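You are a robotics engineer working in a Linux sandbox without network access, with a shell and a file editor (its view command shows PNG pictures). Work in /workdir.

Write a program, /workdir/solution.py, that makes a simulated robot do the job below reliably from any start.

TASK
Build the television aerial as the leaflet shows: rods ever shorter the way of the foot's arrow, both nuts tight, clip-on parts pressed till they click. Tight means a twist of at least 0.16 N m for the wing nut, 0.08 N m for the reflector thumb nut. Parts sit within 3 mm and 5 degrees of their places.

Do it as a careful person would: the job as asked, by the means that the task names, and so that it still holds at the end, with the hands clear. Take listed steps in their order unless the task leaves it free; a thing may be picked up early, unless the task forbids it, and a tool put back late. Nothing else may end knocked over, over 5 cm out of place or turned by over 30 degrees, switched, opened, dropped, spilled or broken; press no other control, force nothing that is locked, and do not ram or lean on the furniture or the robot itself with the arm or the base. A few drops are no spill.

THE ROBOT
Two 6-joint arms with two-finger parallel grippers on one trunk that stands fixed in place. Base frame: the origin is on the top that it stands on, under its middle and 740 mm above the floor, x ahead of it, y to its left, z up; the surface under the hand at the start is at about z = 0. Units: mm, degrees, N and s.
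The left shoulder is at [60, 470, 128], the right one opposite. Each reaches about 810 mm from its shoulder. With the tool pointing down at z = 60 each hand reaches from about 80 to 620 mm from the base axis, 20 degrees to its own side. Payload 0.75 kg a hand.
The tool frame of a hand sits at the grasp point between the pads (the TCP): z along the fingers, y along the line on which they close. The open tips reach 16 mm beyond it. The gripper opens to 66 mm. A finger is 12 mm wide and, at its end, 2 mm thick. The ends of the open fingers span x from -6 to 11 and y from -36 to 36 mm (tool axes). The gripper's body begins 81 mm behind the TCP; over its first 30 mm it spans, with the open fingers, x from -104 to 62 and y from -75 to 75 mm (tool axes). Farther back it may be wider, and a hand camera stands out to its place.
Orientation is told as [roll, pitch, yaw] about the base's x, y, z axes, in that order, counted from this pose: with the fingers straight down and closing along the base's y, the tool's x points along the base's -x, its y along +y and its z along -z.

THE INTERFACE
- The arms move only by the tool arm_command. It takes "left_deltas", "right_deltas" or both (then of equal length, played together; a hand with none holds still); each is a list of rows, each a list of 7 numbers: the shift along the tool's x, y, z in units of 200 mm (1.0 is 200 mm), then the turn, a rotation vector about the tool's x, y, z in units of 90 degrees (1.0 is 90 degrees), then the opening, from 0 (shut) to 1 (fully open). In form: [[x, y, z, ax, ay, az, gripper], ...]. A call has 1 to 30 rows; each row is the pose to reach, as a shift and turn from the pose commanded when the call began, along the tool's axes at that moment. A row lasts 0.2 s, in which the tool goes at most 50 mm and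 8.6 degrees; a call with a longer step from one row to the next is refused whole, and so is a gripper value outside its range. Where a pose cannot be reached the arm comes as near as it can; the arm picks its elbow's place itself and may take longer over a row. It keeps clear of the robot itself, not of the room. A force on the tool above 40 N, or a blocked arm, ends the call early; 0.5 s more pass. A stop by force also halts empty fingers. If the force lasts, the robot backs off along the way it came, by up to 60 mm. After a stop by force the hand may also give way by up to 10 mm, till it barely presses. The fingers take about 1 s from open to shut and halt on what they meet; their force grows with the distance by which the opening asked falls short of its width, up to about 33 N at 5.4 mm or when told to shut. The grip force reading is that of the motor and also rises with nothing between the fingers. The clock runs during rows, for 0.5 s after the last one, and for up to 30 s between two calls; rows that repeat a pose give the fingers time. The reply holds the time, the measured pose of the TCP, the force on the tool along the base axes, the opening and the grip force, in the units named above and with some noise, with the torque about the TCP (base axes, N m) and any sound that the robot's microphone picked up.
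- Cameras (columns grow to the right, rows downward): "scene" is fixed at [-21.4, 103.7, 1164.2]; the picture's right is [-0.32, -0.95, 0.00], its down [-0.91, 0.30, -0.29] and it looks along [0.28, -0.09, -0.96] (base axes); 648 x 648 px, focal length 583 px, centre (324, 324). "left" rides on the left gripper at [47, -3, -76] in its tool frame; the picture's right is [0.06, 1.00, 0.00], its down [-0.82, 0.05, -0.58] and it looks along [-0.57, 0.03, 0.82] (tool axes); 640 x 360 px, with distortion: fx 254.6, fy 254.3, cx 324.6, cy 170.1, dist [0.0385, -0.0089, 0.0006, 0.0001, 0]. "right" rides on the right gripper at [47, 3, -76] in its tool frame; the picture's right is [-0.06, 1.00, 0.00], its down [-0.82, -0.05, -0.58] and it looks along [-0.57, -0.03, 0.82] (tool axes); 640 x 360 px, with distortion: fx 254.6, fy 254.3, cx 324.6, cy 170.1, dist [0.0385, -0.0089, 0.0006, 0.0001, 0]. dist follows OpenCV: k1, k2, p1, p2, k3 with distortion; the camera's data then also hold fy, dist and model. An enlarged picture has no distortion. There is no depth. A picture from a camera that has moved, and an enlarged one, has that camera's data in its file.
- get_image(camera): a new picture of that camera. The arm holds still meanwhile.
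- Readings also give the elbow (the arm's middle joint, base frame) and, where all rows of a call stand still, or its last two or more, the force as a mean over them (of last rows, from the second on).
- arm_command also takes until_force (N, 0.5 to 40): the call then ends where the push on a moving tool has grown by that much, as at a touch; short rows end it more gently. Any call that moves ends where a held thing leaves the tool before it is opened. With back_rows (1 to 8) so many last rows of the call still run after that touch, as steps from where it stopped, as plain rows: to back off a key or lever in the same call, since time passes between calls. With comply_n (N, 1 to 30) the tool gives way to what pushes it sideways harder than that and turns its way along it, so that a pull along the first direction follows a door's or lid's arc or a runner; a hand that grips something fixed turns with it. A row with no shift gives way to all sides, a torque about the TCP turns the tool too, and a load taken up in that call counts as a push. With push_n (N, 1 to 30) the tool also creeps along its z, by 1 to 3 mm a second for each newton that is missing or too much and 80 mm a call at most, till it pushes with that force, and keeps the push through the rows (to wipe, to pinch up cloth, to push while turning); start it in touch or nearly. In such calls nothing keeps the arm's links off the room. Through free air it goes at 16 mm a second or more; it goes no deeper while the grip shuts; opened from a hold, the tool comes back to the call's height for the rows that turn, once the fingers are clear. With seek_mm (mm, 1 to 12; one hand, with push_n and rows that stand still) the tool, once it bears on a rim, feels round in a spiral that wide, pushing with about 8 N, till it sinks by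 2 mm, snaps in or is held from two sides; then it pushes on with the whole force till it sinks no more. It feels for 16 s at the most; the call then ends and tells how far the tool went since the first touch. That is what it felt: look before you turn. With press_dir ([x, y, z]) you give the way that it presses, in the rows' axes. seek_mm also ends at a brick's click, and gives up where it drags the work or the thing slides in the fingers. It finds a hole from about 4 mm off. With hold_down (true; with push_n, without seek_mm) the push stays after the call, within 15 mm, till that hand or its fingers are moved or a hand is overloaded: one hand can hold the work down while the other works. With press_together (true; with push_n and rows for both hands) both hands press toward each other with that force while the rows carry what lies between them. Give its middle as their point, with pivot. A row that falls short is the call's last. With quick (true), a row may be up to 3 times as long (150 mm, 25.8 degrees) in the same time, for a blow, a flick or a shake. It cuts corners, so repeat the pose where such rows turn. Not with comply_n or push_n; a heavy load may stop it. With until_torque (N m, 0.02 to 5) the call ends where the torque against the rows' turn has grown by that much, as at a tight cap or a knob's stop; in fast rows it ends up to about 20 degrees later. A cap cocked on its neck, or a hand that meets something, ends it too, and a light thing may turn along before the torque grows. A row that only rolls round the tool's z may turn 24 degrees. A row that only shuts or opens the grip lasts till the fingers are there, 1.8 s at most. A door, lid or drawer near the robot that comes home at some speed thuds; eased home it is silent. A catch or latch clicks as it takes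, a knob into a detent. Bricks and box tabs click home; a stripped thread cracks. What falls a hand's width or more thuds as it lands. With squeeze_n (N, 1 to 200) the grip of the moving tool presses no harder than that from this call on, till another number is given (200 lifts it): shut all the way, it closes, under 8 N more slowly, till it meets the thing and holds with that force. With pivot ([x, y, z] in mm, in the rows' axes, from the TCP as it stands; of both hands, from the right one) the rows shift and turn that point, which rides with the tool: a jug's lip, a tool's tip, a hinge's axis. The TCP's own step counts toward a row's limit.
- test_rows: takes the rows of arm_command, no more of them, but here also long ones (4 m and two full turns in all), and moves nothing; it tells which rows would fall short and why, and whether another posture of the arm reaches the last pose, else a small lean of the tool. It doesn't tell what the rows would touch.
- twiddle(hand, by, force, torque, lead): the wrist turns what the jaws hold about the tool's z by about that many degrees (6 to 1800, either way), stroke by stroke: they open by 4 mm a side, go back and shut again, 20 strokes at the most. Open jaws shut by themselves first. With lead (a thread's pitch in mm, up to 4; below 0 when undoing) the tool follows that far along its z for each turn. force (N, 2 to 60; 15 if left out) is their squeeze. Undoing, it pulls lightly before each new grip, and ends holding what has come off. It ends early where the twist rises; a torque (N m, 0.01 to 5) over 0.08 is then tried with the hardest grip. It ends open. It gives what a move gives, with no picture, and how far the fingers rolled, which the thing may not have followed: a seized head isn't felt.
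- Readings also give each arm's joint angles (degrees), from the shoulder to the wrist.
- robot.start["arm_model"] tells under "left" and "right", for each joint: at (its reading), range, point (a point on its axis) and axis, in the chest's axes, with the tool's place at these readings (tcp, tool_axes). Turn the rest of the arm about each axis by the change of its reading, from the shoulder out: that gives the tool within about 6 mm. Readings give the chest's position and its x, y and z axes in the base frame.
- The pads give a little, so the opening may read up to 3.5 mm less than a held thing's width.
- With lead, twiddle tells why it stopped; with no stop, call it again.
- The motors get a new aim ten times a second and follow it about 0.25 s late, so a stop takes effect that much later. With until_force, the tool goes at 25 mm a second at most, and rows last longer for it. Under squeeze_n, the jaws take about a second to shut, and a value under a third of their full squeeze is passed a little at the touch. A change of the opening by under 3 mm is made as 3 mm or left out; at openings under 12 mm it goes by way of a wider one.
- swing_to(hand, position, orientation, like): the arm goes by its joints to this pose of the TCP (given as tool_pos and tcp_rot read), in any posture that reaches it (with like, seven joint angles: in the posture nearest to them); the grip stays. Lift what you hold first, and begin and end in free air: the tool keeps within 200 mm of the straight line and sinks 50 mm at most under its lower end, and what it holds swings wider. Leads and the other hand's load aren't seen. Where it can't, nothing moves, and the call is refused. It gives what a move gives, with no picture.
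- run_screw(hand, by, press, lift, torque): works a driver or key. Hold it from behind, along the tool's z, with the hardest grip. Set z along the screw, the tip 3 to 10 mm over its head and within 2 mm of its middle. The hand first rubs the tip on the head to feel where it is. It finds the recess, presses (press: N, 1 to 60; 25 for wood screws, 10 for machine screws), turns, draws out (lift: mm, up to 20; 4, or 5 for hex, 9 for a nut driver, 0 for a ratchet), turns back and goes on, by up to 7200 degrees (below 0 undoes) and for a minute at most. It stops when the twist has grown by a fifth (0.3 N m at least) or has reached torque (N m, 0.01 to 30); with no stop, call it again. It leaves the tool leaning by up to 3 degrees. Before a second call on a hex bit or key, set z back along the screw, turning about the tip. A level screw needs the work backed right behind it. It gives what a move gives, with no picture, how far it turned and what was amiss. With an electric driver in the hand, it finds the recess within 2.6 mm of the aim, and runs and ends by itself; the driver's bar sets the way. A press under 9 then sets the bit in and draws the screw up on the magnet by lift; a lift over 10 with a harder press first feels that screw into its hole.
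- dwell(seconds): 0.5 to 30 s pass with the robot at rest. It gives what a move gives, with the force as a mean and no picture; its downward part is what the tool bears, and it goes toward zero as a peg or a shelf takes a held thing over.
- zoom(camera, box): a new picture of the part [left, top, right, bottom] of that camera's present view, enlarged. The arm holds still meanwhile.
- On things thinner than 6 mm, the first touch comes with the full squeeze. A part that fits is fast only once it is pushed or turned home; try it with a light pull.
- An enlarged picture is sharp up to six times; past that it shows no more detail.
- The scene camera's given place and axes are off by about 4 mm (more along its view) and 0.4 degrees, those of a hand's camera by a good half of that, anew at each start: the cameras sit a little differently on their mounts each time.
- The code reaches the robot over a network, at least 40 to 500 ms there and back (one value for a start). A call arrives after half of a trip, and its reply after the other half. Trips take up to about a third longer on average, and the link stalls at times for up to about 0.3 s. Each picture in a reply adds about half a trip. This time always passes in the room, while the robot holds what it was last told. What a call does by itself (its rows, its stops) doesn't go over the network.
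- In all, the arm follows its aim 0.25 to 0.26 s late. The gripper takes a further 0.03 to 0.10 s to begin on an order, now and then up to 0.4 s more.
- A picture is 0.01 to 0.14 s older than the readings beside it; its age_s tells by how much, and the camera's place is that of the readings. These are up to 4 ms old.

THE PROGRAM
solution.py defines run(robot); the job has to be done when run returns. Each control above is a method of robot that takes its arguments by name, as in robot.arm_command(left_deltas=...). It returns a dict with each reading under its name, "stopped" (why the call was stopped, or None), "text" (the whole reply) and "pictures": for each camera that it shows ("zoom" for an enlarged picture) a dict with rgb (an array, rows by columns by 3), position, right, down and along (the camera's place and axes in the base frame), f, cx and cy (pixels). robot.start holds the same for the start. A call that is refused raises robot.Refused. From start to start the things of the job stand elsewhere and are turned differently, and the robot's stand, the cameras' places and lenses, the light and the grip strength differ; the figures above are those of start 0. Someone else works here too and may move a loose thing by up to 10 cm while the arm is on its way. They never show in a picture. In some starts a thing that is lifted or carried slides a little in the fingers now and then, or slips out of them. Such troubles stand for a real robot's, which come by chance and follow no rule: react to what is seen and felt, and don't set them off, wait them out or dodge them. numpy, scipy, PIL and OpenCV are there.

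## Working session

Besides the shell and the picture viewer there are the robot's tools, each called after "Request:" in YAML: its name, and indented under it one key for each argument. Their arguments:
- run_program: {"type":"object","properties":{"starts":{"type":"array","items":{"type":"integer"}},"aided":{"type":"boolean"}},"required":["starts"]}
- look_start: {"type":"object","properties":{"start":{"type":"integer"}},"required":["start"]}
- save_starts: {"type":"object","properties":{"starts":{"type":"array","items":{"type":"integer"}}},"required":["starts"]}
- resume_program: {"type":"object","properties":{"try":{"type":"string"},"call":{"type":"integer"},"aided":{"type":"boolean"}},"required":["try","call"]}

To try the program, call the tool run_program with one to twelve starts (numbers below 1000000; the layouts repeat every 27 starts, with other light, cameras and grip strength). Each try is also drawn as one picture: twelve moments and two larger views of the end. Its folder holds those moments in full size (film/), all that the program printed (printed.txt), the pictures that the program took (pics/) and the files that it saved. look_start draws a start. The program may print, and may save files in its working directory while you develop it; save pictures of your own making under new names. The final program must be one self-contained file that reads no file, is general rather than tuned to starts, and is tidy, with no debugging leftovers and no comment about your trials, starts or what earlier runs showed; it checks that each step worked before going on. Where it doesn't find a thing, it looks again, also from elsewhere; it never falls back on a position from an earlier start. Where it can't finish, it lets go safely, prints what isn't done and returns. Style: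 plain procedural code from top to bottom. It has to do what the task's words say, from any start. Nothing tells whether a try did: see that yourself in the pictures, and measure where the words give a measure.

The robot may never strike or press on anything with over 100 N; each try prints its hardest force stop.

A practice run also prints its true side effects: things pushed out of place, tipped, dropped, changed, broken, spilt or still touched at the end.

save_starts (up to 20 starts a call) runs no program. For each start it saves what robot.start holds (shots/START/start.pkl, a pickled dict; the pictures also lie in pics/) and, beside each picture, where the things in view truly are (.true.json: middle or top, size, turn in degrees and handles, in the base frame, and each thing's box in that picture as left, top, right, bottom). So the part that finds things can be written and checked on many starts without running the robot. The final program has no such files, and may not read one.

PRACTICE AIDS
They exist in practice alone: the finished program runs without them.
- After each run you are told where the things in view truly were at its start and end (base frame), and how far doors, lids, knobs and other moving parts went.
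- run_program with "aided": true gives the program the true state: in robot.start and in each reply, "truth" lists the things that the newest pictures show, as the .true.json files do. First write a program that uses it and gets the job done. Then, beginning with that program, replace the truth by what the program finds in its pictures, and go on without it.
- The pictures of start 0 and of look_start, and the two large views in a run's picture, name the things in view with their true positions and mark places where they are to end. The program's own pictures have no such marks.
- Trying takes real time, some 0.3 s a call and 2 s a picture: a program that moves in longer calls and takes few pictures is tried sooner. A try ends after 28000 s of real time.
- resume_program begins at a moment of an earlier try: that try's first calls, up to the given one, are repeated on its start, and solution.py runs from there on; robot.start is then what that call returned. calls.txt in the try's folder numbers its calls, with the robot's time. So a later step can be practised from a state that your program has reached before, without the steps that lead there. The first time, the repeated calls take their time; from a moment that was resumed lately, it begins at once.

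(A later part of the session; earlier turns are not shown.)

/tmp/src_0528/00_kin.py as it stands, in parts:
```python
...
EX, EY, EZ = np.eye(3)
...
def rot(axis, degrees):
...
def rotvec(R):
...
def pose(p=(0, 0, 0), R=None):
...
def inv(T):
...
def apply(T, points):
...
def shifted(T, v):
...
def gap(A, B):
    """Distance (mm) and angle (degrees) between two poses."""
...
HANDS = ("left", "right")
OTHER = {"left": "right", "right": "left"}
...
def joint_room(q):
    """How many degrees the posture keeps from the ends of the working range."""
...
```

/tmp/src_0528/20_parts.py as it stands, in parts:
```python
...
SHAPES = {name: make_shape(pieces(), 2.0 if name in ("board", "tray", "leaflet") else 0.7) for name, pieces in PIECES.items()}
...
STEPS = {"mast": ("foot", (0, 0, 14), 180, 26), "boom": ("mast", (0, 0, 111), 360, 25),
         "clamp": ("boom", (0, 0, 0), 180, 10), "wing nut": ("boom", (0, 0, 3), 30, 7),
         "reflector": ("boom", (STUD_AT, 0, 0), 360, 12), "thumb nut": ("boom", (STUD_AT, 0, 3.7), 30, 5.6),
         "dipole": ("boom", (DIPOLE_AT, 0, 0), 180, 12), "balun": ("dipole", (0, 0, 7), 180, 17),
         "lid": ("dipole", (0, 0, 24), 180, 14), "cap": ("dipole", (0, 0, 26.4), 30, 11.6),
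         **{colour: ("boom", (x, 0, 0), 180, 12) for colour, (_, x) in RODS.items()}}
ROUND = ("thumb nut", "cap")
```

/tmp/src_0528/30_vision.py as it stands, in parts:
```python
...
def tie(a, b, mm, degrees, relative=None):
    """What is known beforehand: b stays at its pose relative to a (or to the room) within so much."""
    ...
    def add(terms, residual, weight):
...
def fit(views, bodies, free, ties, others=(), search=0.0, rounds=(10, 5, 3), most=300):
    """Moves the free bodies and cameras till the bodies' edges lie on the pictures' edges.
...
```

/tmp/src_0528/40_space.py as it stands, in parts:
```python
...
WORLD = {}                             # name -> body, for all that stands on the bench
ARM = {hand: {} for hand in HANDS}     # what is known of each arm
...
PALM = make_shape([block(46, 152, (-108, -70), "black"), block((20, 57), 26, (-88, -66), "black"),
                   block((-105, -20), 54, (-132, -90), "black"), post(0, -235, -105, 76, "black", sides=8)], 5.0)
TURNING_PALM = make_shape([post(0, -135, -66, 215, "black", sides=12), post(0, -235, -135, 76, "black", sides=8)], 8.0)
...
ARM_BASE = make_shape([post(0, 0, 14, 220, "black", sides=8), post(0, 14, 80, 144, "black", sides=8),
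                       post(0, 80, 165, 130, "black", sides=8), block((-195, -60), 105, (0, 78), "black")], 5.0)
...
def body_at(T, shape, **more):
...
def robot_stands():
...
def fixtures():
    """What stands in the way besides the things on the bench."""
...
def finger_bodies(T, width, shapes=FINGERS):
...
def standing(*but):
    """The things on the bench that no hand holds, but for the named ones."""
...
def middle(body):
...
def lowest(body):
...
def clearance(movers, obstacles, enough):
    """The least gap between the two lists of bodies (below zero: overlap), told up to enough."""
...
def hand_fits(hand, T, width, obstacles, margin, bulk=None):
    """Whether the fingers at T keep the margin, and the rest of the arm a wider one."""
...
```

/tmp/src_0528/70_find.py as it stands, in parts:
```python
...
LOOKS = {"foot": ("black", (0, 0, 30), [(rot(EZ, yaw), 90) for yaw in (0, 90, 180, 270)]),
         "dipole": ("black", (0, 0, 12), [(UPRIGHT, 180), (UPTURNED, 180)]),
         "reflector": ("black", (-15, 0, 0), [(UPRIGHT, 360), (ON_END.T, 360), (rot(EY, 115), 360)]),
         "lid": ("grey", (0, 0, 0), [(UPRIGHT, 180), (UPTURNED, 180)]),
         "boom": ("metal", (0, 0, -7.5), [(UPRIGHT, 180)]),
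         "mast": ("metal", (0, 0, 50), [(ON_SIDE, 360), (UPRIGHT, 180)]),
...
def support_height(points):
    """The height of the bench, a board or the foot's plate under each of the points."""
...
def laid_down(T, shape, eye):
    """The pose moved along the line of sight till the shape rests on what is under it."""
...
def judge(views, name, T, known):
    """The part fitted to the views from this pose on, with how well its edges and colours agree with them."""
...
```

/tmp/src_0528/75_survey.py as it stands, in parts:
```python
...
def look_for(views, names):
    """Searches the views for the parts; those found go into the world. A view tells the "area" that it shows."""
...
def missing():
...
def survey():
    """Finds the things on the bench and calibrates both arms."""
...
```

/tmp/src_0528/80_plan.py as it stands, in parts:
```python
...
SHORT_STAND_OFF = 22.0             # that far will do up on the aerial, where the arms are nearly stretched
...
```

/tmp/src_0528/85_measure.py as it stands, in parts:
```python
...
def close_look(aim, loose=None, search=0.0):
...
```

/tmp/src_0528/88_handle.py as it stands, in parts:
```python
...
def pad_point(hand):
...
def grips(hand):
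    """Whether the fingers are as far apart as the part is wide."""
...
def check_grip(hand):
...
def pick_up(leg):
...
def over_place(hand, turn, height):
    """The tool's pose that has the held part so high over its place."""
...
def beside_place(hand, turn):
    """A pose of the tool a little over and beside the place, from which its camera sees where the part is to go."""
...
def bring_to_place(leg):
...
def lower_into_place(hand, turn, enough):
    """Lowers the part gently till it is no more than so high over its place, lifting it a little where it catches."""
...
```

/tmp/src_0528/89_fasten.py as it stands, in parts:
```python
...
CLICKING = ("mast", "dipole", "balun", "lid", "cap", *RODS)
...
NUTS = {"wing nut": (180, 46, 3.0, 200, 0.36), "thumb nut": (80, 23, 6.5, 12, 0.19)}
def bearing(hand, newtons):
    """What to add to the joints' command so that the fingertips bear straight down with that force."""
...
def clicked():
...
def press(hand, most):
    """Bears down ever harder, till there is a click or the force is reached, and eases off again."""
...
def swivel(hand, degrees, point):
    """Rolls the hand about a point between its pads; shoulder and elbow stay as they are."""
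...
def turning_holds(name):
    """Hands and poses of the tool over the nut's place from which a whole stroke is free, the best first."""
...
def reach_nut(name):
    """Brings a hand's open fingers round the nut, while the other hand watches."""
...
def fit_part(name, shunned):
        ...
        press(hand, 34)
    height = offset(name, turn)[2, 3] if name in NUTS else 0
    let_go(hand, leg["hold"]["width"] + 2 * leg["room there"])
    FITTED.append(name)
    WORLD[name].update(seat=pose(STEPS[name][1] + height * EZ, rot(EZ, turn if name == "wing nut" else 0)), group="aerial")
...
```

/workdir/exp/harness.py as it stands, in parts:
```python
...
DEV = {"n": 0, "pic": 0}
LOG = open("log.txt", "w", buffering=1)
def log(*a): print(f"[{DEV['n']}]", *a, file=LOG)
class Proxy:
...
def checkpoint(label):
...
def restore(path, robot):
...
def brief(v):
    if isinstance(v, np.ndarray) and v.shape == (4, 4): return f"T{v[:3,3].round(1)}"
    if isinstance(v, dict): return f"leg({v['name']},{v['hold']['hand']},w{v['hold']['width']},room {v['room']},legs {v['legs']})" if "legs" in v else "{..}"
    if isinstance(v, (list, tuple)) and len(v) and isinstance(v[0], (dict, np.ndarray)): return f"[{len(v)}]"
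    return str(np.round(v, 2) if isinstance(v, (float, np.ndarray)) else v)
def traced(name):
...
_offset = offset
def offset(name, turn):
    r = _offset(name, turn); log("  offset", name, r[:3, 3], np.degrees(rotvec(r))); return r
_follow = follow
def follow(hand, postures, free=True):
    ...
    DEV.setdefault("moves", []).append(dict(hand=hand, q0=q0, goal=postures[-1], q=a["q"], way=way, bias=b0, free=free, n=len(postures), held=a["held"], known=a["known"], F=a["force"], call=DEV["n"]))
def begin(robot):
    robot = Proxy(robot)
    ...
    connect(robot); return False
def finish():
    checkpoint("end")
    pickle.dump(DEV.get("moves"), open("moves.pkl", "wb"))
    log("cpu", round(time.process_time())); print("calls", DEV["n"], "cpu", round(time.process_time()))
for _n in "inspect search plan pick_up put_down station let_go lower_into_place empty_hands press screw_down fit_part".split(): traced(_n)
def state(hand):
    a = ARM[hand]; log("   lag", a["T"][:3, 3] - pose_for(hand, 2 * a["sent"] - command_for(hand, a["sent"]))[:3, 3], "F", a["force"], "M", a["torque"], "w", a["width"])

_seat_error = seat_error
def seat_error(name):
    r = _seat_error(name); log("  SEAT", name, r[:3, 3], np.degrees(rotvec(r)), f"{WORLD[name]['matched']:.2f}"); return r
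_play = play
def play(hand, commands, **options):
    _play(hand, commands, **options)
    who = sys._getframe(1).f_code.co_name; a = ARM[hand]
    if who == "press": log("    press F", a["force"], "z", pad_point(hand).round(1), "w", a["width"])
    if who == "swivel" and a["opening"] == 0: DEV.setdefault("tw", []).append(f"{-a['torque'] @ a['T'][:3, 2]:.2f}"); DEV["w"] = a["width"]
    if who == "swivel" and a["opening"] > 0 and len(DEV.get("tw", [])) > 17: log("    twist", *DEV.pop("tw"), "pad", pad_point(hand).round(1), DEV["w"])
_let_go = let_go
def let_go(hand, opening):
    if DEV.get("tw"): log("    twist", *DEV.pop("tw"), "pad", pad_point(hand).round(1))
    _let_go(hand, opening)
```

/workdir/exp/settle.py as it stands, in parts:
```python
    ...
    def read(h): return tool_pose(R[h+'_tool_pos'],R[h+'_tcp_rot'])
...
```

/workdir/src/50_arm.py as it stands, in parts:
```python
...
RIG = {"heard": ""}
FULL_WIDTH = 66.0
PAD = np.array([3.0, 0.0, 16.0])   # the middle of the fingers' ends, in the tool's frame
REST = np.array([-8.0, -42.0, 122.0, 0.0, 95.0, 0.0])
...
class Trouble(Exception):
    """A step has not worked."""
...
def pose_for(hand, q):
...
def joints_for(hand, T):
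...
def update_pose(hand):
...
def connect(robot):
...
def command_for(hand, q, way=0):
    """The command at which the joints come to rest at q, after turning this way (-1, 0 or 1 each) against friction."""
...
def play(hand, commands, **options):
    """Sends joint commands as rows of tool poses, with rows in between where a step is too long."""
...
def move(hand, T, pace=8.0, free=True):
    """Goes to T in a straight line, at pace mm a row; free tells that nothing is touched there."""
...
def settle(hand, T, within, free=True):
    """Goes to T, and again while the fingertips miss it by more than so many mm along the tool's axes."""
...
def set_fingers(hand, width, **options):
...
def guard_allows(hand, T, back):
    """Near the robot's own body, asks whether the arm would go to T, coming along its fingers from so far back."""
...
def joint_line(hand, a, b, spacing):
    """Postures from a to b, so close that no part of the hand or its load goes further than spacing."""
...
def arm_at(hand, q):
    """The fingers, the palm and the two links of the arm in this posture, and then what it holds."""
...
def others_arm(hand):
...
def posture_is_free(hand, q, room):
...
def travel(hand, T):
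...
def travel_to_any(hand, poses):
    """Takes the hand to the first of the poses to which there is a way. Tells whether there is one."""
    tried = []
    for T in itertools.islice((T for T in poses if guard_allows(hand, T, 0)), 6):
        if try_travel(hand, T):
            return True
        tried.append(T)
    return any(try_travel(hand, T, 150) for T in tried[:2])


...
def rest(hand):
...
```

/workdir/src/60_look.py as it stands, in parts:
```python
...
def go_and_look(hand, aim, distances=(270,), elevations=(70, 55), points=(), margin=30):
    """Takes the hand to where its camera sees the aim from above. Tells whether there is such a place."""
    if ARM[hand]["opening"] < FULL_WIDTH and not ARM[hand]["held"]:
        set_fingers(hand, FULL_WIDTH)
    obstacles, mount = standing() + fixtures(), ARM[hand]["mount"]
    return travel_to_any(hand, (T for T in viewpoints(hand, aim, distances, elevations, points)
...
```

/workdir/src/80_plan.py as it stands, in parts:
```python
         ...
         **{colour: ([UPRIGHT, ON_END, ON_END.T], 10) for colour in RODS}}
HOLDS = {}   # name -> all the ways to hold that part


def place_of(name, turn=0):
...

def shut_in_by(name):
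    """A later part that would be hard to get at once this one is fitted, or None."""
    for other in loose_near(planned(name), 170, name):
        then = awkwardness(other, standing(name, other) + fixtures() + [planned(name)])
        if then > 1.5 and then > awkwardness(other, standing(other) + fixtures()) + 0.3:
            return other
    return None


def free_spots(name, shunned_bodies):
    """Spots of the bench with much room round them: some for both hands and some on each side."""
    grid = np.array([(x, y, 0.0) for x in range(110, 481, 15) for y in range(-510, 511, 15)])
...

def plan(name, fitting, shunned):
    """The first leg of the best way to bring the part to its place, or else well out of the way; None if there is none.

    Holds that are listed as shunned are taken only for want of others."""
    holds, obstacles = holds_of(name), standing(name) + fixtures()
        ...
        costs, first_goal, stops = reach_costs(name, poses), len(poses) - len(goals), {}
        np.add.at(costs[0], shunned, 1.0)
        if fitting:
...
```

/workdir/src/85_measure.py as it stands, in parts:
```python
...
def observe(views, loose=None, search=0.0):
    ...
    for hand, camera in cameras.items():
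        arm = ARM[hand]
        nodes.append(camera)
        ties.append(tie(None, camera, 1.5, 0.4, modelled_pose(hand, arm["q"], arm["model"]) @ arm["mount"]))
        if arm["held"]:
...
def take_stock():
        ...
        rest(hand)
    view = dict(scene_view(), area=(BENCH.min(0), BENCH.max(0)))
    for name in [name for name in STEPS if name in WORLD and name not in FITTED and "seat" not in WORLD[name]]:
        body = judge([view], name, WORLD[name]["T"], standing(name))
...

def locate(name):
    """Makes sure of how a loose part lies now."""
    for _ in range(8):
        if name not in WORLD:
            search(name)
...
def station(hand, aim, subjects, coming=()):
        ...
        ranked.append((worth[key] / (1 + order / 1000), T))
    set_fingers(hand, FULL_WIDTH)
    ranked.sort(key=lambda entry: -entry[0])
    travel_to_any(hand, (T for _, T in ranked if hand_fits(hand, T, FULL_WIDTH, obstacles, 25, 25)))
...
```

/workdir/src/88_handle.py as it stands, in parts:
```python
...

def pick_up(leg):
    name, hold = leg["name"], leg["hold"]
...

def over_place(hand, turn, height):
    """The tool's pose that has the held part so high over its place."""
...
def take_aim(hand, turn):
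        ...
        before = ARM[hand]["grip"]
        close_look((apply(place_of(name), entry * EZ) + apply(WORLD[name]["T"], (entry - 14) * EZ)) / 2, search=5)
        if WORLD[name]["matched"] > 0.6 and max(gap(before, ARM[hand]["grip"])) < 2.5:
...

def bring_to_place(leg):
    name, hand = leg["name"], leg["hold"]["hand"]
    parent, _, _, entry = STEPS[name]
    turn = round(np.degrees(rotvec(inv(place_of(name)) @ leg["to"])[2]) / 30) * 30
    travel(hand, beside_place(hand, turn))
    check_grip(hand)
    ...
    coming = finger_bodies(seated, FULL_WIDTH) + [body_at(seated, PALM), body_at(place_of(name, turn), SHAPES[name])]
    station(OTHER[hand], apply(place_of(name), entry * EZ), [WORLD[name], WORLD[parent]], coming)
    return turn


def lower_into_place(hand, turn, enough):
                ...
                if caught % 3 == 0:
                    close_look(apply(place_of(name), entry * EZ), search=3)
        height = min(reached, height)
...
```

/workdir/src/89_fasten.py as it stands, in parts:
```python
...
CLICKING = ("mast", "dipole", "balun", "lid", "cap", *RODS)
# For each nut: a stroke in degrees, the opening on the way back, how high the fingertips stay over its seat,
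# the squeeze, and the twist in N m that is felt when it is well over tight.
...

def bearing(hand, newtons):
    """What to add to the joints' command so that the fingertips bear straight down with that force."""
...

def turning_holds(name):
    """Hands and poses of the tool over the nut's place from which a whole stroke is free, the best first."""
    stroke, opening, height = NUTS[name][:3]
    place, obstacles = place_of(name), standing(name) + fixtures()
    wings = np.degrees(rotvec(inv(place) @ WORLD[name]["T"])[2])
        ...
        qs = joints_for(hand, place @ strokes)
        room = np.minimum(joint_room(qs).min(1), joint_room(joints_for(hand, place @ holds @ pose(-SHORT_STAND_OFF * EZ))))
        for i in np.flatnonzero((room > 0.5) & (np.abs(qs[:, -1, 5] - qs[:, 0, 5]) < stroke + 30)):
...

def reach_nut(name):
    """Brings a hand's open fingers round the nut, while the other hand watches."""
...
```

```bash
cd /workdir && python - <<'EOF'
import sys; sys.path.insert(0,'tools')
from ed import *
f='src/50_arm.py'
sub(f,'''    arm = ARM[hand]
    arm["opening"] = float(np.clip(width, 0, FULL_WIDTH))
    play(hand, [arm["sent"]] * 2, **options)''','''    arm, width = ARM[hand], float(np.clip(width, 0, FULL_WIDTH))
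    if width != arm["opening"] or width > arm["width"] + 5:
        arm["opening"] = width
        play(hand, [arm["sent"]] * 2, **options)''')
sub(f,'''    """Takes the hand to the first of the poses to which there is a way. Tells whether there is one."""
    tried = []
    for T in itertools.islice((T for T in poses if guard_allows(hand, T, 0)), 6):
        if try_travel(hand, T):
            return True
        tried.append(T)
    return any(try_travel(hand, T, 150) for T in tried[:2])
''','''    """Takes the hand to the first of the poses to which there is a way, and opens it there. Tells whether there is one."""
    first, again = itertools.tee(itertools.islice((T for T in poses if guard_allows(hand, T, 0)), 6))
    arrived = any(try_travel(hand, T) for T in first) or any(try_travel(hand, T, 150) for T in itertools.islice(again, 2))
    if arrived:
        set_fingers(hand, FULL_WIDTH)
    return arrived
''')
sub('src/60_look.py','''    if ARM[hand]["opening"] < FULL_WIDTH and not ARM[hand]["held"]:
        set_fingers(hand, FULL_WIDTH)
''','')
sub('src/85_measure.py','''    set_fingers(hand, FULL_WIDTH)
    ranked.sort''','''    ranked.sort''')
sub('src/85_measure.py','''    for _ in range(8):
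        if name not in WORLD:''','''    if "seat" in WORLD.get(name, ()):
        return
    for _ in range(8):
        if name not in WORLD:''')
sub('src/85_measure.py','''"""Makes sure of how a loose part lies now."""''','''"""Makes sure of how a loose part lies now, unless it has just been measured on the aerial."""''')
f='src/88_handle.py'
cut(f,'def pick_up(','def over_place(','''def pick_up(name, stop):
    hold, body, opening = stop["hold"], WORLD[name], stop["opening"]
    hand, before = hold["hand"], body["T"]
    arm, above = ARM[hand], drawn_back(before @ hold["T"])
    wide = FULL_WIDTH if hand_fits(hand, above, FULL_WIDTH, standing() + fixtures(), 8) else opening
    set_fingers(hand, min(wide, arm["opening"]))
    travel(hand, above)
    set_fingers(hand, wide)
    body.pop("seat", None)
    observe(part_views(hand_camera(hand), body), name, search=4)
    if body["matched"] < 0.55 or gap(before, body["T"])[0] > 10:
        body["T"] = before
        raise Trouble(f"the {name} does not lie as it did")
    body["T"] = like_before(name, body["T"], before)
    set_fingers(hand, opening)
    arm.update(taken=dict(stop, T=body["T"]), hold=hold, among=opening)
    tool = body["T"] @ hold["T"]
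    settle(hand, tool @ pose(-16 * EZ), (2.0, 1.5, 4.0))
    if np.abs(settle(hand, tool, (1.5, 1.5, 1.1), free=False)).max() > 2.8:
        raise Trouble(f"the fingers do not get to the {name}")
    set_fingers(hand, 0)
    arm.update(held=name, grip=inv(hold["T"]))
    body.pop("group", None)
    check_grip(hand)
    move(hand, shifted(tool, stop["out"]), 4.0)
    check_grip(hand)
    camera = hand_camera(hand)
    observe([hand_view(camera, pad_point(hand), size) for size in (60, 220)], search=3)


def farthest_move(hand, shift, pace):
    """Shifts the hand by as much of this as it can reach."""
    ends = [shifted(ARM[hand]["T"], share * shift) for share in np.linspace(1, 0, 9)]
    move(hand, next((T for T in ends if joint_room(joints_for(hand, T)) > -2), ends[-1]), pace)


def let_go(hand, opening):
    """Opens the fingers and draws the hand back along them."""
    arm = ARM[hand]
    arm["held"] = None
    set_fingers(hand, opening, squeeze_n=200)
    arm["among"] = None
    ends = [arm["T"] @ pose(-back * EZ) for back in (45, 35, 28)]
    end = next((T for T in ends if hand_fits(hand, T, opening, standing() + fixtures(), 4)), drawn_back(arm["T"]))
    farthest_move(hand, end[:3, 3] - arm["T"][:3, 3], 5.0)


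def put_down(hand, stop):
    arm, name = ARM[hand], ARM[hand]["held"]
    tool = stop["T"] @ stop["hold"]["T"]
    tool = shifted(tool, EZ * (lowest(body_at(stop["T"], SHAPES[name])) - lowest(body_at(tool @ arm["grip"], SHAPES[name]))))
    travel(hand, shifted(tool, stop["out"]))
    check_grip(hand)
    move(hand, shifted(tool, -1.5 * EZ), 2.5, free=False)
    WORLD[name]["T"] = stop["T"]
    let_go(hand, stop["opening"])


def fetch(name, fitting, shunned, waiting=()):
    """Takes the part, by way of the bench if need be, till it can be brought where it is to go. Gives the stop there.

    Parts that are in its way are put aside first; the waiting ones are those that it is itself in the way of."""
    for _ in range(9):
        locate(name)
        blocking = in_the_way(name, waiting) if len(waiting) < 3 else []
        if blocking:
            put_aside(blocking[0], (*waiting, name))
            continue
        leg = plan(name, fitting, shunned.setdefault(name, []))
        if leg is None:
            raise Trouble(f"there is no way to take the {name}")
        shunned[name] += [leg["index"] - leg["index"] % len(LEANS) + (leg["index"] + k) % len(LEANS) for k in (-1, 0, 1)]
        pick_up(name, leg["from"])
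        if leg["last"]:
            return leg["to"]
        put_down(leg["to"]["hold"]["hand"], leg["to"])
        del shunned[name][-3:]
    raise Trouble(f"the {name} does not come to lie as it should")


def put_aside(name, waiting=()):
    stop = fetch(name, False, waiting)
    put_down(stop["hold"]["hand"], stop)
    del SHUNNED[name][-3:]
    locate(name)


def empty_hand(hand):
    """After trouble: puts back what is still held, and takes the fingers out from among things."""
    arm, name = ARM[hand], ARM[hand]["held"]
    if name and grips(hand) and not posture_is_free(hand, arm["q"], 4):
        farthest_move(hand, 35 * EZ, 4.0)
    if name and grips(hand):
        put_down(hand, arm["taken"])
    elif name or arm["among"]:
        let_go(hand, max(arm["among"], arm["width"] + 4))
        if name:
            WORLD[name]["T"] = laid_down(WORLD[name]["T"], SHAPES[name], middle(WORLD[name]) + EZ)


''')
sub(f,'def fetch(name, fitting, shunned, waiting=()):','def fetch(name, fitting, waiting=()):')
sub(f,'plan(name, fitting, shunned.setdefault(name, []))','plan(name, fitting)')
sub(f,'shunned[name] +=','SHUNNED[name] +=')
sub(f,'del shunned[name][-3:]','del SHUNNED[name][-3:]')
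sub('src/80_plan.py','''def plan(name, fitting, shunned):
    """The first leg of the best way to bring the part to its place, or else well out of the way; None if there is none.

    Holds that are listed as shunned are taken only for want of others."""''','''def plan(name, fitting):
    """The first leg of the best way to bring the part to its place, or else well out of the way; None if there is none."""''')
sub('src/80_plan.py','np.add.at(costs[0], shunned, 1.0)','np.add.at(costs[0], SHUNNED[name], 0.7)')
sub('src/80_plan.py','''HOLDS = {}   # name -> all the ways to hold that part
''','''HOLDS = {}                                # name -> all the ways to hold that part
SHUNNED = {name: [] for name in STEPS}    # name -> the holds that have been tried on it without getting it anywhere
''')
sub('src/80_plan.py','shunned_bodies','avoided',0)
sub(f,'''        close_look((apply(place_of(name), entry * EZ) + apply(WORLD[name]["T"], (entry - 14) * EZ)) / 2, search=5)''',
'''        observe(close_views((apply(place_of(name), entry * EZ) + apply(WORLD[name]["T"], (entry - 14) * EZ)) / 2), search=5)''')
sub(f,'close_look(apply(place_of(name), entry * EZ), search=3)','observe(close_views(apply(place_of(name), entry * EZ)), search=3)')
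sub(f,'''def bring_to_place(leg):
    name, hand = leg["name"], leg["hold"]["hand"]
    parent, _, _, entry = STEPS[name]
    turn = round(np.degrees(rotvec(inv(place_of(name)) @ leg["to"])[2]) / 30) * 30
''','''def bring_to_place(hand, turn):
    name = ARM[hand]["held"]
    parent, _, _, entry = STEPS[name]
''')
sub(f,'''[WORLD[name], WORLD[parent]], coming)
    return turn
''','''[WORLD[name], WORLD[parent]], coming)
''')

f='src/89_fasten.py'
cut(f,'# For each nut:','def bearing(','''NUTS = {"wing nut": (3.0, 46), "thumb nut": (6.5, 23)}   # how high the fingertips stay over its seat, and their opening
THUMB_NUT_PITCH = 0.7


''')
cut(f,'def turning_holds(name):','    place, obstacles','''def turning_holds(name, stroke):
    """Hands and poses of the tool over the nut's place from which a whole stroke is free, the best first."""
    height, opening = NUTS[name]
''')
sub(f,'joint_room(joints_for(hand, place @ holds @ pose(-SHORT_STAND_OFF * EZ))))','joint_room(joints_for(hand, drawn_back(place @ holds))))')
cut(f,'def reach_nut(',None,'''def reach_nut(name, stroke):
    """Brings a hand's open fingers round the nut, while the other hand watches."""
    opening = NUTS[name][1]
    for hand, hold in itertools.islice(turning_holds(name, stroke), 8):
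        set_fingers(hand, min(opening, ARM[hand]["opening"]))
        if try_travel(hand, drawn_back(place_of(name) @ hold), 100):
            aim, tool = middle(WORLD[name]), place_of(name) @ hold
            set_fingers(hand, opening)
            ARM[hand]["among"] = opening
            station(OTHER[hand], aim, [WORLD[name], WORLD["boom"]], finger_bodies(tool, FULL_WIDTH) + [body_at(tool, TURNING_PALM)])
            observe(close_views(aim), search=4)
            settle(hand, place_of(name) @ hold, (2, 2, 1.5))
            return hand
    raise Trouble(f"no hand can turn the {name}")


def turn_nut(name, degrees, stroke, pace, squeeze, firm):
    """Turns a nut stroke by stroke, by so many degrees or till the twist is firm in two grips running.

    Gives the twist in N m that it has borne twice at the end."""
    hand, point, angle, twists = reach_nut(name, stroke), PAD - 4 * EZ, 0, [0, 0]
    arm, opening = ARM[hand], NUTS[name][1]
    while degrees > 0 and min(twists[-2:]) < firm:
        if angle == stroke or twists[-1] >= firm:
            set_fingers(hand, opening)
        if angle == stroke:
            swivel(hand, -stroke, point)
            angle = 0
        if arm["opening"] > 0:
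            settle(hand, pose_for(hand, arm["goal"]), (2.5, 2.5, 1.7))
            set_fingers(hand, 0, squeeze_n=squeeze)
        if arm["width"] < 8:
            break
        step = min(pace if twists[-1] < firm else 12, stroke - angle)
        swivel(hand, step, point)
        angle, degrees = angle + step, degrees - step
        twists.append(-arm["torque"] @ arm["T"][:3, 2])
        WORLD[name]["seat"] = WORLD[name]["seat"] @ pose(R=rot(EZ, -step))
    let_go(hand, opening)
    return sorted(twists[-6:])[-2]


def measure_seat(name):
    """Measures how a part that has been put on stands to its place; the wings of a nut may point any way."""
    body, parent = WORLD[name], WORLD[STEPS[name][0]]
    views, seat, results = close_views(apply(place_of(name), STEPS[name][3] * EZ)), body["seat"], []
    for yaw, height in itertools.product(range(0, 180, 15) if name == "wing nut" else [0], (0, 2, 4) if name in NUTS else [0]):
        body["T"] = parent["T"] @ seat @ pose((height + STEPS[name][1][2] - seat[2, 3]) * EZ * (name in NUTS), rot(EZ, yaw))
        fit(views, [body], [body], [tie(None, body, 1.5, (2, 2, 8))], WORLD.values(), rounds=(8, 4), most=120)
        results.append((body["matched"], body["T"]))
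    body["T"] = max(results, key=lambda result: result[0])[1]
    body["seat"] = inv(parent["T"]) @ body["T"]
    observe(views, name, search=3)
    body["seat"] = inv(parent["T"]) @ body["T"]
    return inv(place_of(name)) @ like_before(name, body["T"], place_of(name))


def check_seat(name, highest):
    """Gives how high a part sits over its place. If that is too high, or it is askew or gone, it counts as loose again."""
    error, body = measure_seat(name), WORLD[name]
    askew = np.degrees(np.linalg.norm(rotvec(error)[:2 if STEPS[name][2] < 180 else 3]))
    if body["matched"] > 0.55 and np.hypot(*error[:2, 3]) < 2.4 and error[2, 3] < highest and askew < 4 + 50 / body["shape"]["radius"]:
        return error[2, 3]
    FITTED.remove(name)
    if body["matched"] <= 0.55:
        WORLD[name] = body_at(laid_down(body["T"], body["shape"], middle(body) + EZ), body["shape"])
    raise Trouble(f"the {name} does not sit in its place")


def tighten(name):
    """The thumb nut is run down in long, light strokes that lean past the reflector, and then made tight in short ones."""
    entry, height = STEPS[name][3], WORLD[name]["seat"][2, 3] - STEPS[name][1][2]
    if name == "wing nut":
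        tight = turn_nut(name, 3600, 180, 45, 200, 0.36) > 0.3
    else:
        if height > 0.7:
            turn_nut(name, 360 * (height + 0.3) / THUMB_NUT_PITCH, 80, 80, 12, np.inf)
            height = check_seat(name, entry + 1)
        tight = height < 1.0 and turn_nut(name, 600, 24, 12, 200, 0.2) > 0.14
    if check_seat(name, entry + 1) > 1.0 or not tight:
        raise Trouble(f"the {name} is not tight")


def press_home(hand, turn):
    """Lowers a clip-on part and presses till it clicks; without a click it is lifted and set on anew."""
    name = ARM[hand]["held"]
    for most in (30, 34, 34):
        lower_into_place(hand, turn, 4.0)
        press(hand, most)
        if clicked():
            return
        observe(close_views(apply(place_of(name), STEPS[name][3] * EZ)), search=3)
        move(hand, over_place(hand, turn, STEPS[name][3] + 14), 3.0)
        move(hand, beside_place(hand, turn), 4.0)
    raise Trouble(f"the {name} does not click")


def fit_part(name):
    stop = fetch(name, True)
    hand, entry = stop["hold"]["hand"], STEPS[name][3]
    turn = round(np.degrees(rotvec(inv(place_of(name)) @ stop["T"])[2]) / 30) * 30
    bring_to_place(hand, turn)
    RIG["heard"] = ""
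    if name in CLICKING:
        press_home(hand, turn)
    else:
        lower_into_place(hand, turn, entry - 1.1 if name in NUTS else 4.0)
    FITTED.append(name)
    WORLD[name].update(seat=pose(STEPS[name][1], rot(EZ, turn if name == "wing nut" else 0)), group="aerial")
    let_go(hand, stop["opening"])
    check_seat(name, entry + 1 if name in NUTS else 2.0)
''')
open('src/90_job.py','w').write('''

# ---------------------------------------------------------------- the job

SETBACKS = (Trouble, ArithmeticError, LookupError, ValueError)


def attempt(what, step, *arguments):
    """Tells whether the step has worked; if not, prints why."""
    try:
        step(*arguments)
    except (*SETBACKS, RIG["robot"].Refused) as trouble:
        print(f"{what}: {trouble}")
        return False
    return True


def set_down_here(hand):
    """The last resort: lowers what is held till it stands on something, and lets go."""
    arm = ARM[hand]
    if arm["held"]:
        body = WORLD[arm["held"]]
        things = standing() + fixtures()
        drops = np.arange(0, lowest(body), 2.0)
        drop = next((mm for mm in drops if clearance([body_at(shifted(body["T"], -mm * EZ), body["shape"])], things, 1) < 1), lowest(body))
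        attempt("setting down", farthest_move, hand, -drop * EZ, 3.0)
        let_go(hand, arm["width"] + 10)


def empty_hands():
    for hand in HANDS:
        if not any(attempt("putting back", empty_hand, hand) for _ in range(3)):
            attempt("letting go", set_down_here, hand)


def do_step(name, again):
    if again:
        take_stock()
    if name not in FITTED:
        for _ in range(4):
            if other := shut_in_by(name):
                put_aside(other)
            if not other:
                break
        fit_part(name)
    if name in NUTS:
        tighten(name)


def build():
    """Goes through the leaflet's steps, each till it has worked. Gives the parts that are not done."""
    to_do = list(STEPS)
    while to_do:
        for tries in range(8):
            if attempt(to_do[0], do_step, to_do[0], tries > 0):
                break
            empty_hands()
        else:
            break
        to_do.pop(0)
    return to_do


def prepare():
    survey()
    for name in missing():
        if name not in WORLD:
            search(name)
    WORLD["foot"]["group"] = "aerial"


def run(robot):
    connect(robot)
    to_do = build() if attempt("survey", prepare) else list(STEPS)
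    for hand in HANDS:
        attempt("going to rest", rest, hand)
    print("Not done: " + ", ".join(to_do) if to_do else "The aerial is built.")
''')
EOF
grep -n "close_look\|STAND_OFF\|lifts_free" src/*.py
```

```text
(no output)
```

```bash
cd /workdir && python - <<'EOF'
import sys; sys.path.insert(0,'tools')
from ed import *
f='src/89_fasten.py'
sub(f,'''            set_fingers(hand, opening)
        if angle == stroke:''','''            set_fingers(hand, opening, squeeze_n=200)
        if angle == stroke:''')
sub(f,'''        WORLD[name]["seat"] = WORLD[name]["seat"] @ pose(R=rot(EZ, -step))
''','''        height = max(seat_height(name) - pitch * step / 360, 0)
        body["seat"] = pose(STEPS[name][1] + height * EZ, body["seat"][:3, :3] @ rot(EZ, -step))
''')
sub(f,'''    arm, opening = ARM[hand], NUTS[name][1]
    while''','''    arm, body, (_, opening, pitch) = ARM[hand], WORLD[name], NUTS[name]
    while''')
sub(f,'''NUTS = {"wing nut": (3.0, 46), "thumb nut": (6.5, 23)}   # how high the fingertips stay over its seat, and their opening
THUMB_NUT_PITCH = 0.7
''','''# For each nut: how high the fingertips stay over its seat, how far they open to turn back, and the thread's pitch.
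NUTS = {"wing nut": (3.0, 46, 0.8), "thumb nut": (6.5, 23, 0.7)}
''')
sub(f,'    height, opening = NUTS[name]\n','    height, opening, _ = NUTS[name]\n')
sub(f,'def turn_nut(','''def seat_height(name):
    return WORLD[name]["seat"][2, 3] - STEPS[name][1][2]


def turn_nut(''')
cut(f,'def measure_seat(','def check_seat(','''def nut_seat(name, views):
    """At which height, and with its wings which way, the views bear the nut out best."""
    body, place, results = WORLD[name], place_of(name), []
    for yaw, height in itertools.product(range(0, 1 if name in ROUND else 180, 15), (0, 2.5, 5)):
        body["T"] = place @ pose(height * EZ, rot(EZ, yaw))
        fit(views, [body], [body], [tie(None, body, 1.2, (2, 2, 8))], WORLD.values(), rounds=(8, 4), most=120)
        results.append((body["matched"], body["T"]))
    return max(results, key=lambda result: result[0])[1]


def measure_seat(name):
    """Measures how a part that has been put on stands to its place."""
    body, parent = WORLD[name], WORLD[STEPS[name][0]]
    views = close_views(apply(place_of(name), STEPS[name][3] * EZ))
    body["T"] = parent["T"] @ body["seat"]
    if name in NUTS:
        observe(views, name, search=3)
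        body["T"] = nut_seat(name, views)
        body["seat"] = inv(parent["T"]) @ body["T"]
    observe(views, name, search=3)
    body["seat"] = inv(parent["T"]) @ body["T"]
    return inv(place_of(name)) @ like_before(name, body["T"], place_of(name))


''')
sub(f,'''    entry, height = STEPS[name][3], WORLD[name]["seat"][2, 3] - STEPS[name][1][2]''','''    entry, height = STEPS[name][3], seat_height(name)''')
sub(f,'THUMB_NUT_PITCH','NUTS[name][2]')
sub(f,'''    FITTED.append(name)
    WORLD[name].update(seat=pose(STEPS[name][1], rot(EZ, turn if name == "wing nut" else 0)), group="aerial")''','''    height = offset(name, turn)[2, 3] if name in NUTS else 0
    FITTED.append(name)
    WORLD[name].update(seat=pose(STEPS[name][1] + height * EZ, rot(EZ, turn if name == "wing nut" else 0)), group="aerial")''')
f='src/80_plan.py'
cut(f,'def shut_in_by(','def free_spots(','''def shut_in_by(name):
    """The later parts that would be hard to get at once this one is fitted."""
    others = []
    for other in loose_near(planned(name), 170, name):
        then = awkwardness(other, standing(name, other) + fixtures() + [planned(name)])
        if then > 1.5 and then > awkwardness(other, standing(other) + fixtures()) + 0.3:
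            others.append(other)
    return others


''')
f='src/90_job.py'
cut(f,'def do_step(','    if name in NUTS','''def do_step(name, tries):
    if tries:
        take_stock()
    if name not in FITTED:
        for other in shut_in_by(name) if tries < 3 else ():
            put_aside(other)
        fit_part(name)
''')
sub(f,'to_do[0], tries > 0','to_do[0], tries')
sub(f,'''    to_do = list(STEPS)
    while to_do:''','''    to_do = list(STEPS)
    while to_do:''')
f='src/85_measure.py'
cut(f,'    view = dict(scene_view(), area=(BENCH.min(0), BENCH.max(0)))\n    for name in [','def locate(','''    view, doubtful = dict(scene_view(), area=(BENCH.min(0), BENCH.max(0))), {}
    for name in [name for name in STEPS if name in WORLD and "seat" not in WORLD[name]]:
        body = judge([view], name, WORLD[name]["T"], standing(name))
        if body["shown"] > 0.6 and body["edges"] + 0.5 * body["colour"] < 0.75:
            doubtful[name] = WORLD.pop(name)
    look_for([view], missing())
    WORLD.update({**doubtful, **WORLD})


''')
f='exp/harness.py'
cut(f,'    if isinstance(v, dict): return f"leg','    if isinstance(v, (list','''    if isinstance(v, dict) and "last" in v: return f"leg({brief(v['from'])} -> {brief(v['to'])} last {v['last']})"
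    if isinstance(v, dict) and "opening" in v:
        T = v["T"] @ v["hold"]["T"]
        return f"{v['hold']['hand']} w{v['hold']['width']}/{v['opening']:.0f} at {v['T'][:3,3].round()} lean {np.degrees(np.arccos(-T[2,2])):.0f} up {v['T'][2,2]:.1f} out {v['out'][2]:.0f} q{joint_room(joints_for(v['hold']['hand'], T)):.0f}"
    if isinstance(v, dict): return "{..}"
''')
cut(f,'def begin(robot):',None,'''def finish():
    checkpoint("end")
    log("cpu", round(time.process_time())); print("calls", DEV["n"], "cpu", round(time.process_time()))
for _n in "inspect search plan pick_up put_down put_aside take_stock let_go lower_into_place press turn_nut do_step explored_route".split(): traced(_n)
_travel_to_any = travel_to_any
def travel_to_any(hand, poses):
    r = _travel_to_any(hand, poses)
    if not r: log("  NOWHERE", sys._getframe(1).f_code.co_name, hand)
    return r
_measure_seat = measure_seat
def measure_seat(name):
    r = _measure_seat(name); log("  SEAT", name, r[:3, 3], np.degrees(rotvec(r)), f"{WORLD[name]['matched']:.2f}"); return r
_play = play
def play(hand, commands, **options):
    _play(hand, commands, **options)
    who = sys._getframe(1).f_code.co_name; a = ARM[hand]
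    if who == "press": log("    press F", a["force"], "z", pad_point(hand).round(1), "w", a["width"])
    if who == "swivel" and a["opening"] == 0: DEV.setdefault("tw", []).append(f"{-a['torque'] @ a['T'][:3, 2]:.2f}"); DEV["w"] = a["width"]
    if who == "swivel" and a["opening"] > 0 and len(DEV.get("tw", [])) > 17: log("    twist", *DEV.pop("tw"), "pad", pad_point(hand).round(1), DEV["w"])
_let_go = let_go
def let_go(hand, opening):
    if DEV.get("tw"): log("    twist", *DEV.pop("tw"), "pad", pad_point(hand).round(1))
    _let_go(hand, opening)
def attempt(what, step, *arguments):
    try:
        step(*arguments)
    except Exception as trouble:
        log("FAILED", what, trouble); print(f"[{DEV['n']}] {what}: {trouble}")
        if not isinstance(trouble, Trouble): traceback.print_exc(limit=-2); traceback.print_exc(file=LOG)
        DEV["fails"] = DEV.get("fails", 0) + 1; checkpoint(f"fail{DEV['fails']}")
        if DEV["fails"] > DEV.get("most", 9): raise KeyboardInterrupt
        return False
    if step in (do_step, prepare): checkpoint(what); DEV.setdefault("done", []).append(what)
    if what == DEV.get("last"): raise KeyboardInterrupt
    return True
_run = run
def run(robot):
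    global connect, prepare, do_step
    if os.path.exists("/workdir/resume.txt"):
        connect = lambda robot: restore(open("/workdir/resume.txt").read().strip(), robot)
        prepare = lambda: None
        step = do_step
        do_step = lambda name, tries: None if name in FITTED and not (name in NUTS and name == FITTED[-1] and (tries or DEV.get("retighten"))) else step(name, tries)
    try: _run(Proxy(robot))
    except KeyboardInterrupt: print("given up after", FITTED[-1])
    finish()
''')
cut(f,'_follow = follow','def finish(','')
EOF
cat tools/build.py; cat tools/lg.sh; python - <<'EOF'
import pickle,glob
print(sorted(glob.glob('/workdir/runs/*/ck_survey.pkl')))
W,A,S,x=pickle.load(open('/tmp/world2.pkl','rb')); print(W.keys(), A['left'].keys(), S.keys() if hasattr(S,'keys') else type(S))
EOF
```

```text
"""build.py [extra.py ...]: concatenates src/*.py (dims baked in) and the extra files into solution.py"""
import sys,glob,re,json
D=json.load(open('/workdir/dims.json'))
def bake(m):
    v=round(float(D.get(m.group(1),m.group(2))),1); return str(int(v)) if v==int(v) else str(v)
s=''.join(open(f).read() for f in sorted(glob.glob('/workdir/src/*.py'))+sys.argv[1:])
s=re.sub(r"P\('(\w+)', *(-?[\d.]+)\)",bake,s)
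compile(s,'solution.py','exec'); open('/workdir/solution.py','w').write(s); print(len(s.splitlines()),'lines')
#!/bin/bash
# lg.sh run from [to]: compact log
awk -v a=${2:-0} -v b=${3:-999999} '{ if (match($0,/^\[[0-9]+\]/)) n=substr($0,2,RLENGTH-2)+0; if (n>=a && n<=b) print }' /workdir/runs/$1/log.txt | grep -v "test_rows" | sed -E 's/(board|leaflet|tray):[0-9.x]+ //g; s/ +/ /g' | cut -c1-${W:-170}
['/workdir/runs/013_start0/ck_survey.pkl', '/workdir/runs/013_start1/ck_survey.pkl', '/workdir/runs/019_start0/ck_survey.pkl', '/workdir/runs/019_start1/ck_survey.pkl', '/workdir/runs/021_start0/ck_survey.pkl', '/workdir/runs/021_start1/ck_survey.pkl', '/workdir/runs/022_start0/ck_survey.pkl', '/workdir/runs/022_start1/ck_survey.pkl', '/workdir/runs/022_start4/ck_survey.pkl', '/workdir/runs/023_start0/ck_survey.pkl', '/workdir/runs/023_start1/ck_survey.pkl', '/workdir/runs/023_start5/ck_survey.pkl']
dict_keys(['board', 'tray', 'leaflet', 'foot', 'dipole', 'reflector', 'lid', 'boom', 'red', 'orange', 'yellow', 'green', 'blue', 'white', 'balun', 'clamp', 'wing nut', 'thumb nut', 'cap', 'mast']) dict_keys(['model', 'mount']) <class 'numpy.ndarray'>
```

```bash
cd /workdir && mkdir -p worlds && cp /tmp/world*.pkl worlds/ && cat > tools/mock.py <<'EOF'
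"""mock.py N[:seed] ...: kinematic run of the whole job on a surveyed world (seed: scatter some parts)"""
import sys, os, glob, json, pickle, time
os.environ["OMP_NUM_THREADS"]="1"
DIMS=json.load(open('/workdir/dims.json'))
def P(n,v): return DIMS.get(n,v)
os.makedirs('/tmp/mock',exist_ok=True); os.chdir('/tmp/mock')
for f in sorted(glob.glob('/workdir/src/*.py')): exec(compile(open(f).read(),f,'exec'))
class Fake:
    Refused=KeyError
    def __init__(s): s.start=pickle.load(open('/workdir/shots/1/start.pkl','rb'))
HITS={}
def play(hand, commands, **o):
    a=ARM[hand]; who=sys._getframe(1).f_code.co_name; DEV['n']+=1+len(commands)//30
    if who in('follow','swivel'):
        qs=[2*c-command_for(hand,c) for c in commands]; path=[a['q']]
        for q in qs: path+=list(joint_line(hand,path[-1],q,12))
        top=[f.name for f in __import__('traceback').extract_stack()]
        for q in path[1::1 if who=='follow' else 3]:
            mine=arm_at(hand,q); things={n:b for n,b in WORLD.items() if n!=a['held']}
            things.update({f'fix{i}':b for i,b in enumerate(fixtures()) if b['shape'] is not ARM_BASE}); things.update({f'other{i}':b for i,b in enumerate(others_arm(hand))})
            close=a['among'] and ('turn_nut' in top or 'lower_into_place' in top or 'put_down' in top or 'pick_up' in top)
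            if clearance(mine[:5] if close else mine,list(things.values()),0)<-1.5:
                for n,b in things.items():
                    c=clearance(mine[:5] if close else mine,[b],0)
                    if c<-1.5 and not('turn_nut' in top and 'nut' in n):
                        k=(hand,a['held'],n,[t for t in top if t in('pick_up','put_down','let_go','station','face','turn_nut','lower_into_place','bring_to_place','rest')][-1:][0]); HITS[k]=min(HITS.get(k,0),round(c,1))
        a['q']=a['goal']
    a['sent']=commands[-1]
    a['width']=a['opening'] or (14 if 'turn_nut' in [f.name for f in __import__('traceback').extract_stack()] else a['hold']['width']-1.5)
    update_pose(hand)
    if who=='press': RIG['heard']='snap'
    if who=='swivel': a['torque']=-a['T'][:3,2]*(0.5 if seat_height(FITTED[-1])<0.01 and a['opening']==0 else 0)
def observe(views,loose=None,search=0):
    for b in WORLD.values(): b.update(matched=1,seen=0)
def hand_view(camera,aim=None,size=None): DEV['n']+=1; return dict(camera=camera)
def recognise(views,name,spots,known,reach=10,also=()): return dict(score=1,T=also[0])
def best_twin(views,body,known): return body['T']
def guard_allows(hand,T,back): return clearance(finger_bodies(T,30)+[body_at(T,PALM)],robot_stands(),15)>=15
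def regain_command(hand): ARM[hand]['known']=True
def take_stock():
    for h in HANDS: rest(h)
def nut_seat(name,views): return WORLD[name]['T']
def survey():
    for h in HANDS: ARM[h].update(q=REST.copy(),goal=REST.copy(),sent=command_for(h,REST)); update_pose(h)
_o,_r=observe,recognise
exec(compile(open('/workdir/exp/harness.py').read(),'harness','exec'))
observe,recognise=_o,_r
def checkpoint(l): pass
def offset(name,turn): return _offset(name,turn)
settle=_settle
def scatter(seed):
    dice=np.random.default_rng(seed); by=WORLD['board']['T'][1,3]
    for name in dice.choice(list(STEPS),4,replace=False):
        rests=[r for r,_ in LOOKS[name][2]]; 
        for _ in range(300):
            R=rot(EZ,dice.uniform(0,360))@(rests[0] if dice.random()<.6 or name=='reflector' else rests[dice.integers(len(rests))])
            at=np.array([dice.uniform(130,490),dice.uniform(-480,480)+by-30,0]) if dice.random()<.5 else middle(WORLD[name])+dice.uniform(-100,100,3)*[1,1,0]
            T=pose(at-R@SHAPES[name]['centre'],R); T[2,3]+=support_height(at[None])[0]-lowest(body_at(T,SHAPES[name]))
            if clearance([body_at(shifted(T,.8*EZ),SHAPES[name])],standing(name)+fixtures(),1)>0 and clearance([body_at(T,SHAPES[name])],standing(name,'board','tray')+fixtures(),3)>2.9 and at[0]<505:
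                WORLD[name]['T']=T; log('scattered',name,middle(WORLD[name]),R[2]); break
def load_world(n):
    WORLD.clear(); FITTED[:]=['foot']; HITS.clear(); connect(Fake())
    for v in SHUNNED.values(): v.clear()
    cks=sorted(f for f in glob.glob('/workdir/runs/0*/ck_survey.pkl') if int(f.split('start')[1].split('/')[0])%27==n and int(f.split('/')[-2][:3])>=22)
    if cks:
        d=pickle.load(open(cks[-1],'rb')); W={k:v['T'] for k,v in d['world'].items()}; A={h:{k:d['arm'][h][k] for k in('model','mount')} for h in HANDS}
    else: W,A,_,_=pickle.load(open(f'/workdir/worlds/world{n}.pkl','rb'))
    for k,T in W.items(): WORLD[k]=body_at(T,SHAPES[k])
    for h in HANDS: ARM[h].update(A[h])
if __name__=='__main__':
  for arg in sys.argv[1:]:
    n,*seed=map(int,arg.split(':')); LOG=open(f'log{arg}.txt','w',buffering=1); DEV.clear(); DEV.update(n=0,most=3); t=time.time()
    print('---',arg,flush=True); load_world(n)
    if seed: scatter(seed[0])
    try:
        survey(); WORLD['foot']['group']='aerial'; build()
        for h in HANDS: rest(h)
    except KeyboardInterrupt: print('given up after',FITTED[-1])
    text=open(f'log{arg}.txt').read()
    print(f"calls {DEV['n']} cpu {time.time()-t:.0f} picks {text.count('> pick_up')} aside {[l.split()[3] for l in text.splitlines() if '> put_aside' in l]} nowhere {[l.split()[2] for l in text.splitlines() if 'NOWHERE' in l]} explored {text.count('< explored_route [')} hits {HITS}",flush=True)
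EOF
(timeout 550 python tools/mock.py 1 0 > /tmp/m1.txt 2>&1 &) ; timeout 550 python tools/mock.py 2 > /tmp/m2.txt 2>&1; sleep 5; cat /tmp/m1.txt /tmp/m2.txt
```

```text
--- 1
[1] mast: the left arm has not arrived
[2] mast: the left arm has not arrived
[3] mast: the left arm has not arrived
[4] mast: the left arm has not arrived
given up after foot
calls 4 cpu 3 picks 0 aside [] nowhere [] explored 0 hits {}
--- 0
[1] mast: the left arm has not arrived
[2] mast: the left arm has not arrived
[3] mast: the left arm has not arrived
[4] mast: the left arm has not arrived
given up after foot
calls 4 cpu 3 picks 0 aside [] nowhere [] explored 0 hits {}
--- 2
[1] mast: the left arm has not arrived
[2] mast: the left arm has not arrived
[3] mast: the left arm has not arrived
[4] mast: the left arm has not arrived
given up after foot
calls 4 cpu 3 picks 0 aside [] nowhere [] explored 0 hits {}
```

```bash
cd /workdir && sed -i 's/who=sys._getframe(1).f_code.co_name; DEV/who=sys._getframe(2).f_code.co_name; DEV/' tools/mock.py && cat > tools/mk.sh <<'EOF'
#!/bin/bash
# mk.sh args...: mock runs on two cores
cd /workdir; rm -f /tmp/mock/out_*; printf '%s\n' "$@" | xargs -P 2 -I{} sh -c 'python tools/mock.py {} > /tmp/mock/out_{} 2>&1'; for a in "$@"; do cut -c1-330 /tmp/mock/out_$a; done
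EOF
chmod +x tools/mk.sh; time tools/mk.sh 1 2
```

```text
--- 1
calls 652 cpu 61 picks 19 aside [] nowhere ['go_and_look', 'go_and_look', 'go_and_look', 'go_and_look', 'go_and_look', 'go_and_look', 'go_and_look', 'go_and_look'] explored 0 hits {('left', None, 'board', 'pick_up'): np.float64(-4.0), ('right', 'wing nut', 'board', 'put_down'): np.float64(-3.9), ('right', 'thumb nut', 'board', '
--- 2
[183] reflector: there is no way to take the cap
[189] reflector: there is no way to take the cap
[193] reflector: there is no way to take the cap
[439] cap: there is no way to take the cap
given up after lid
calls 439 cpu 57 picks 12 aside ['cap', 'cap', 'cap'] nowhere ['go_and_look', 'go_and_look', 'go_and_look', 'go_and_look', 'go_and_look', 'go_and_look', 'go_and_look', 'go_and_look'] explored 0 hits {('right', None, 'board', 'pick_up'): np.float64(-2.1), ('right', 'wing nut', 'board', 'put_down'): np.float64(-3.3), ('left', None
real	1m1.739s
user	1m57.056s
sys	0m1.731s
```

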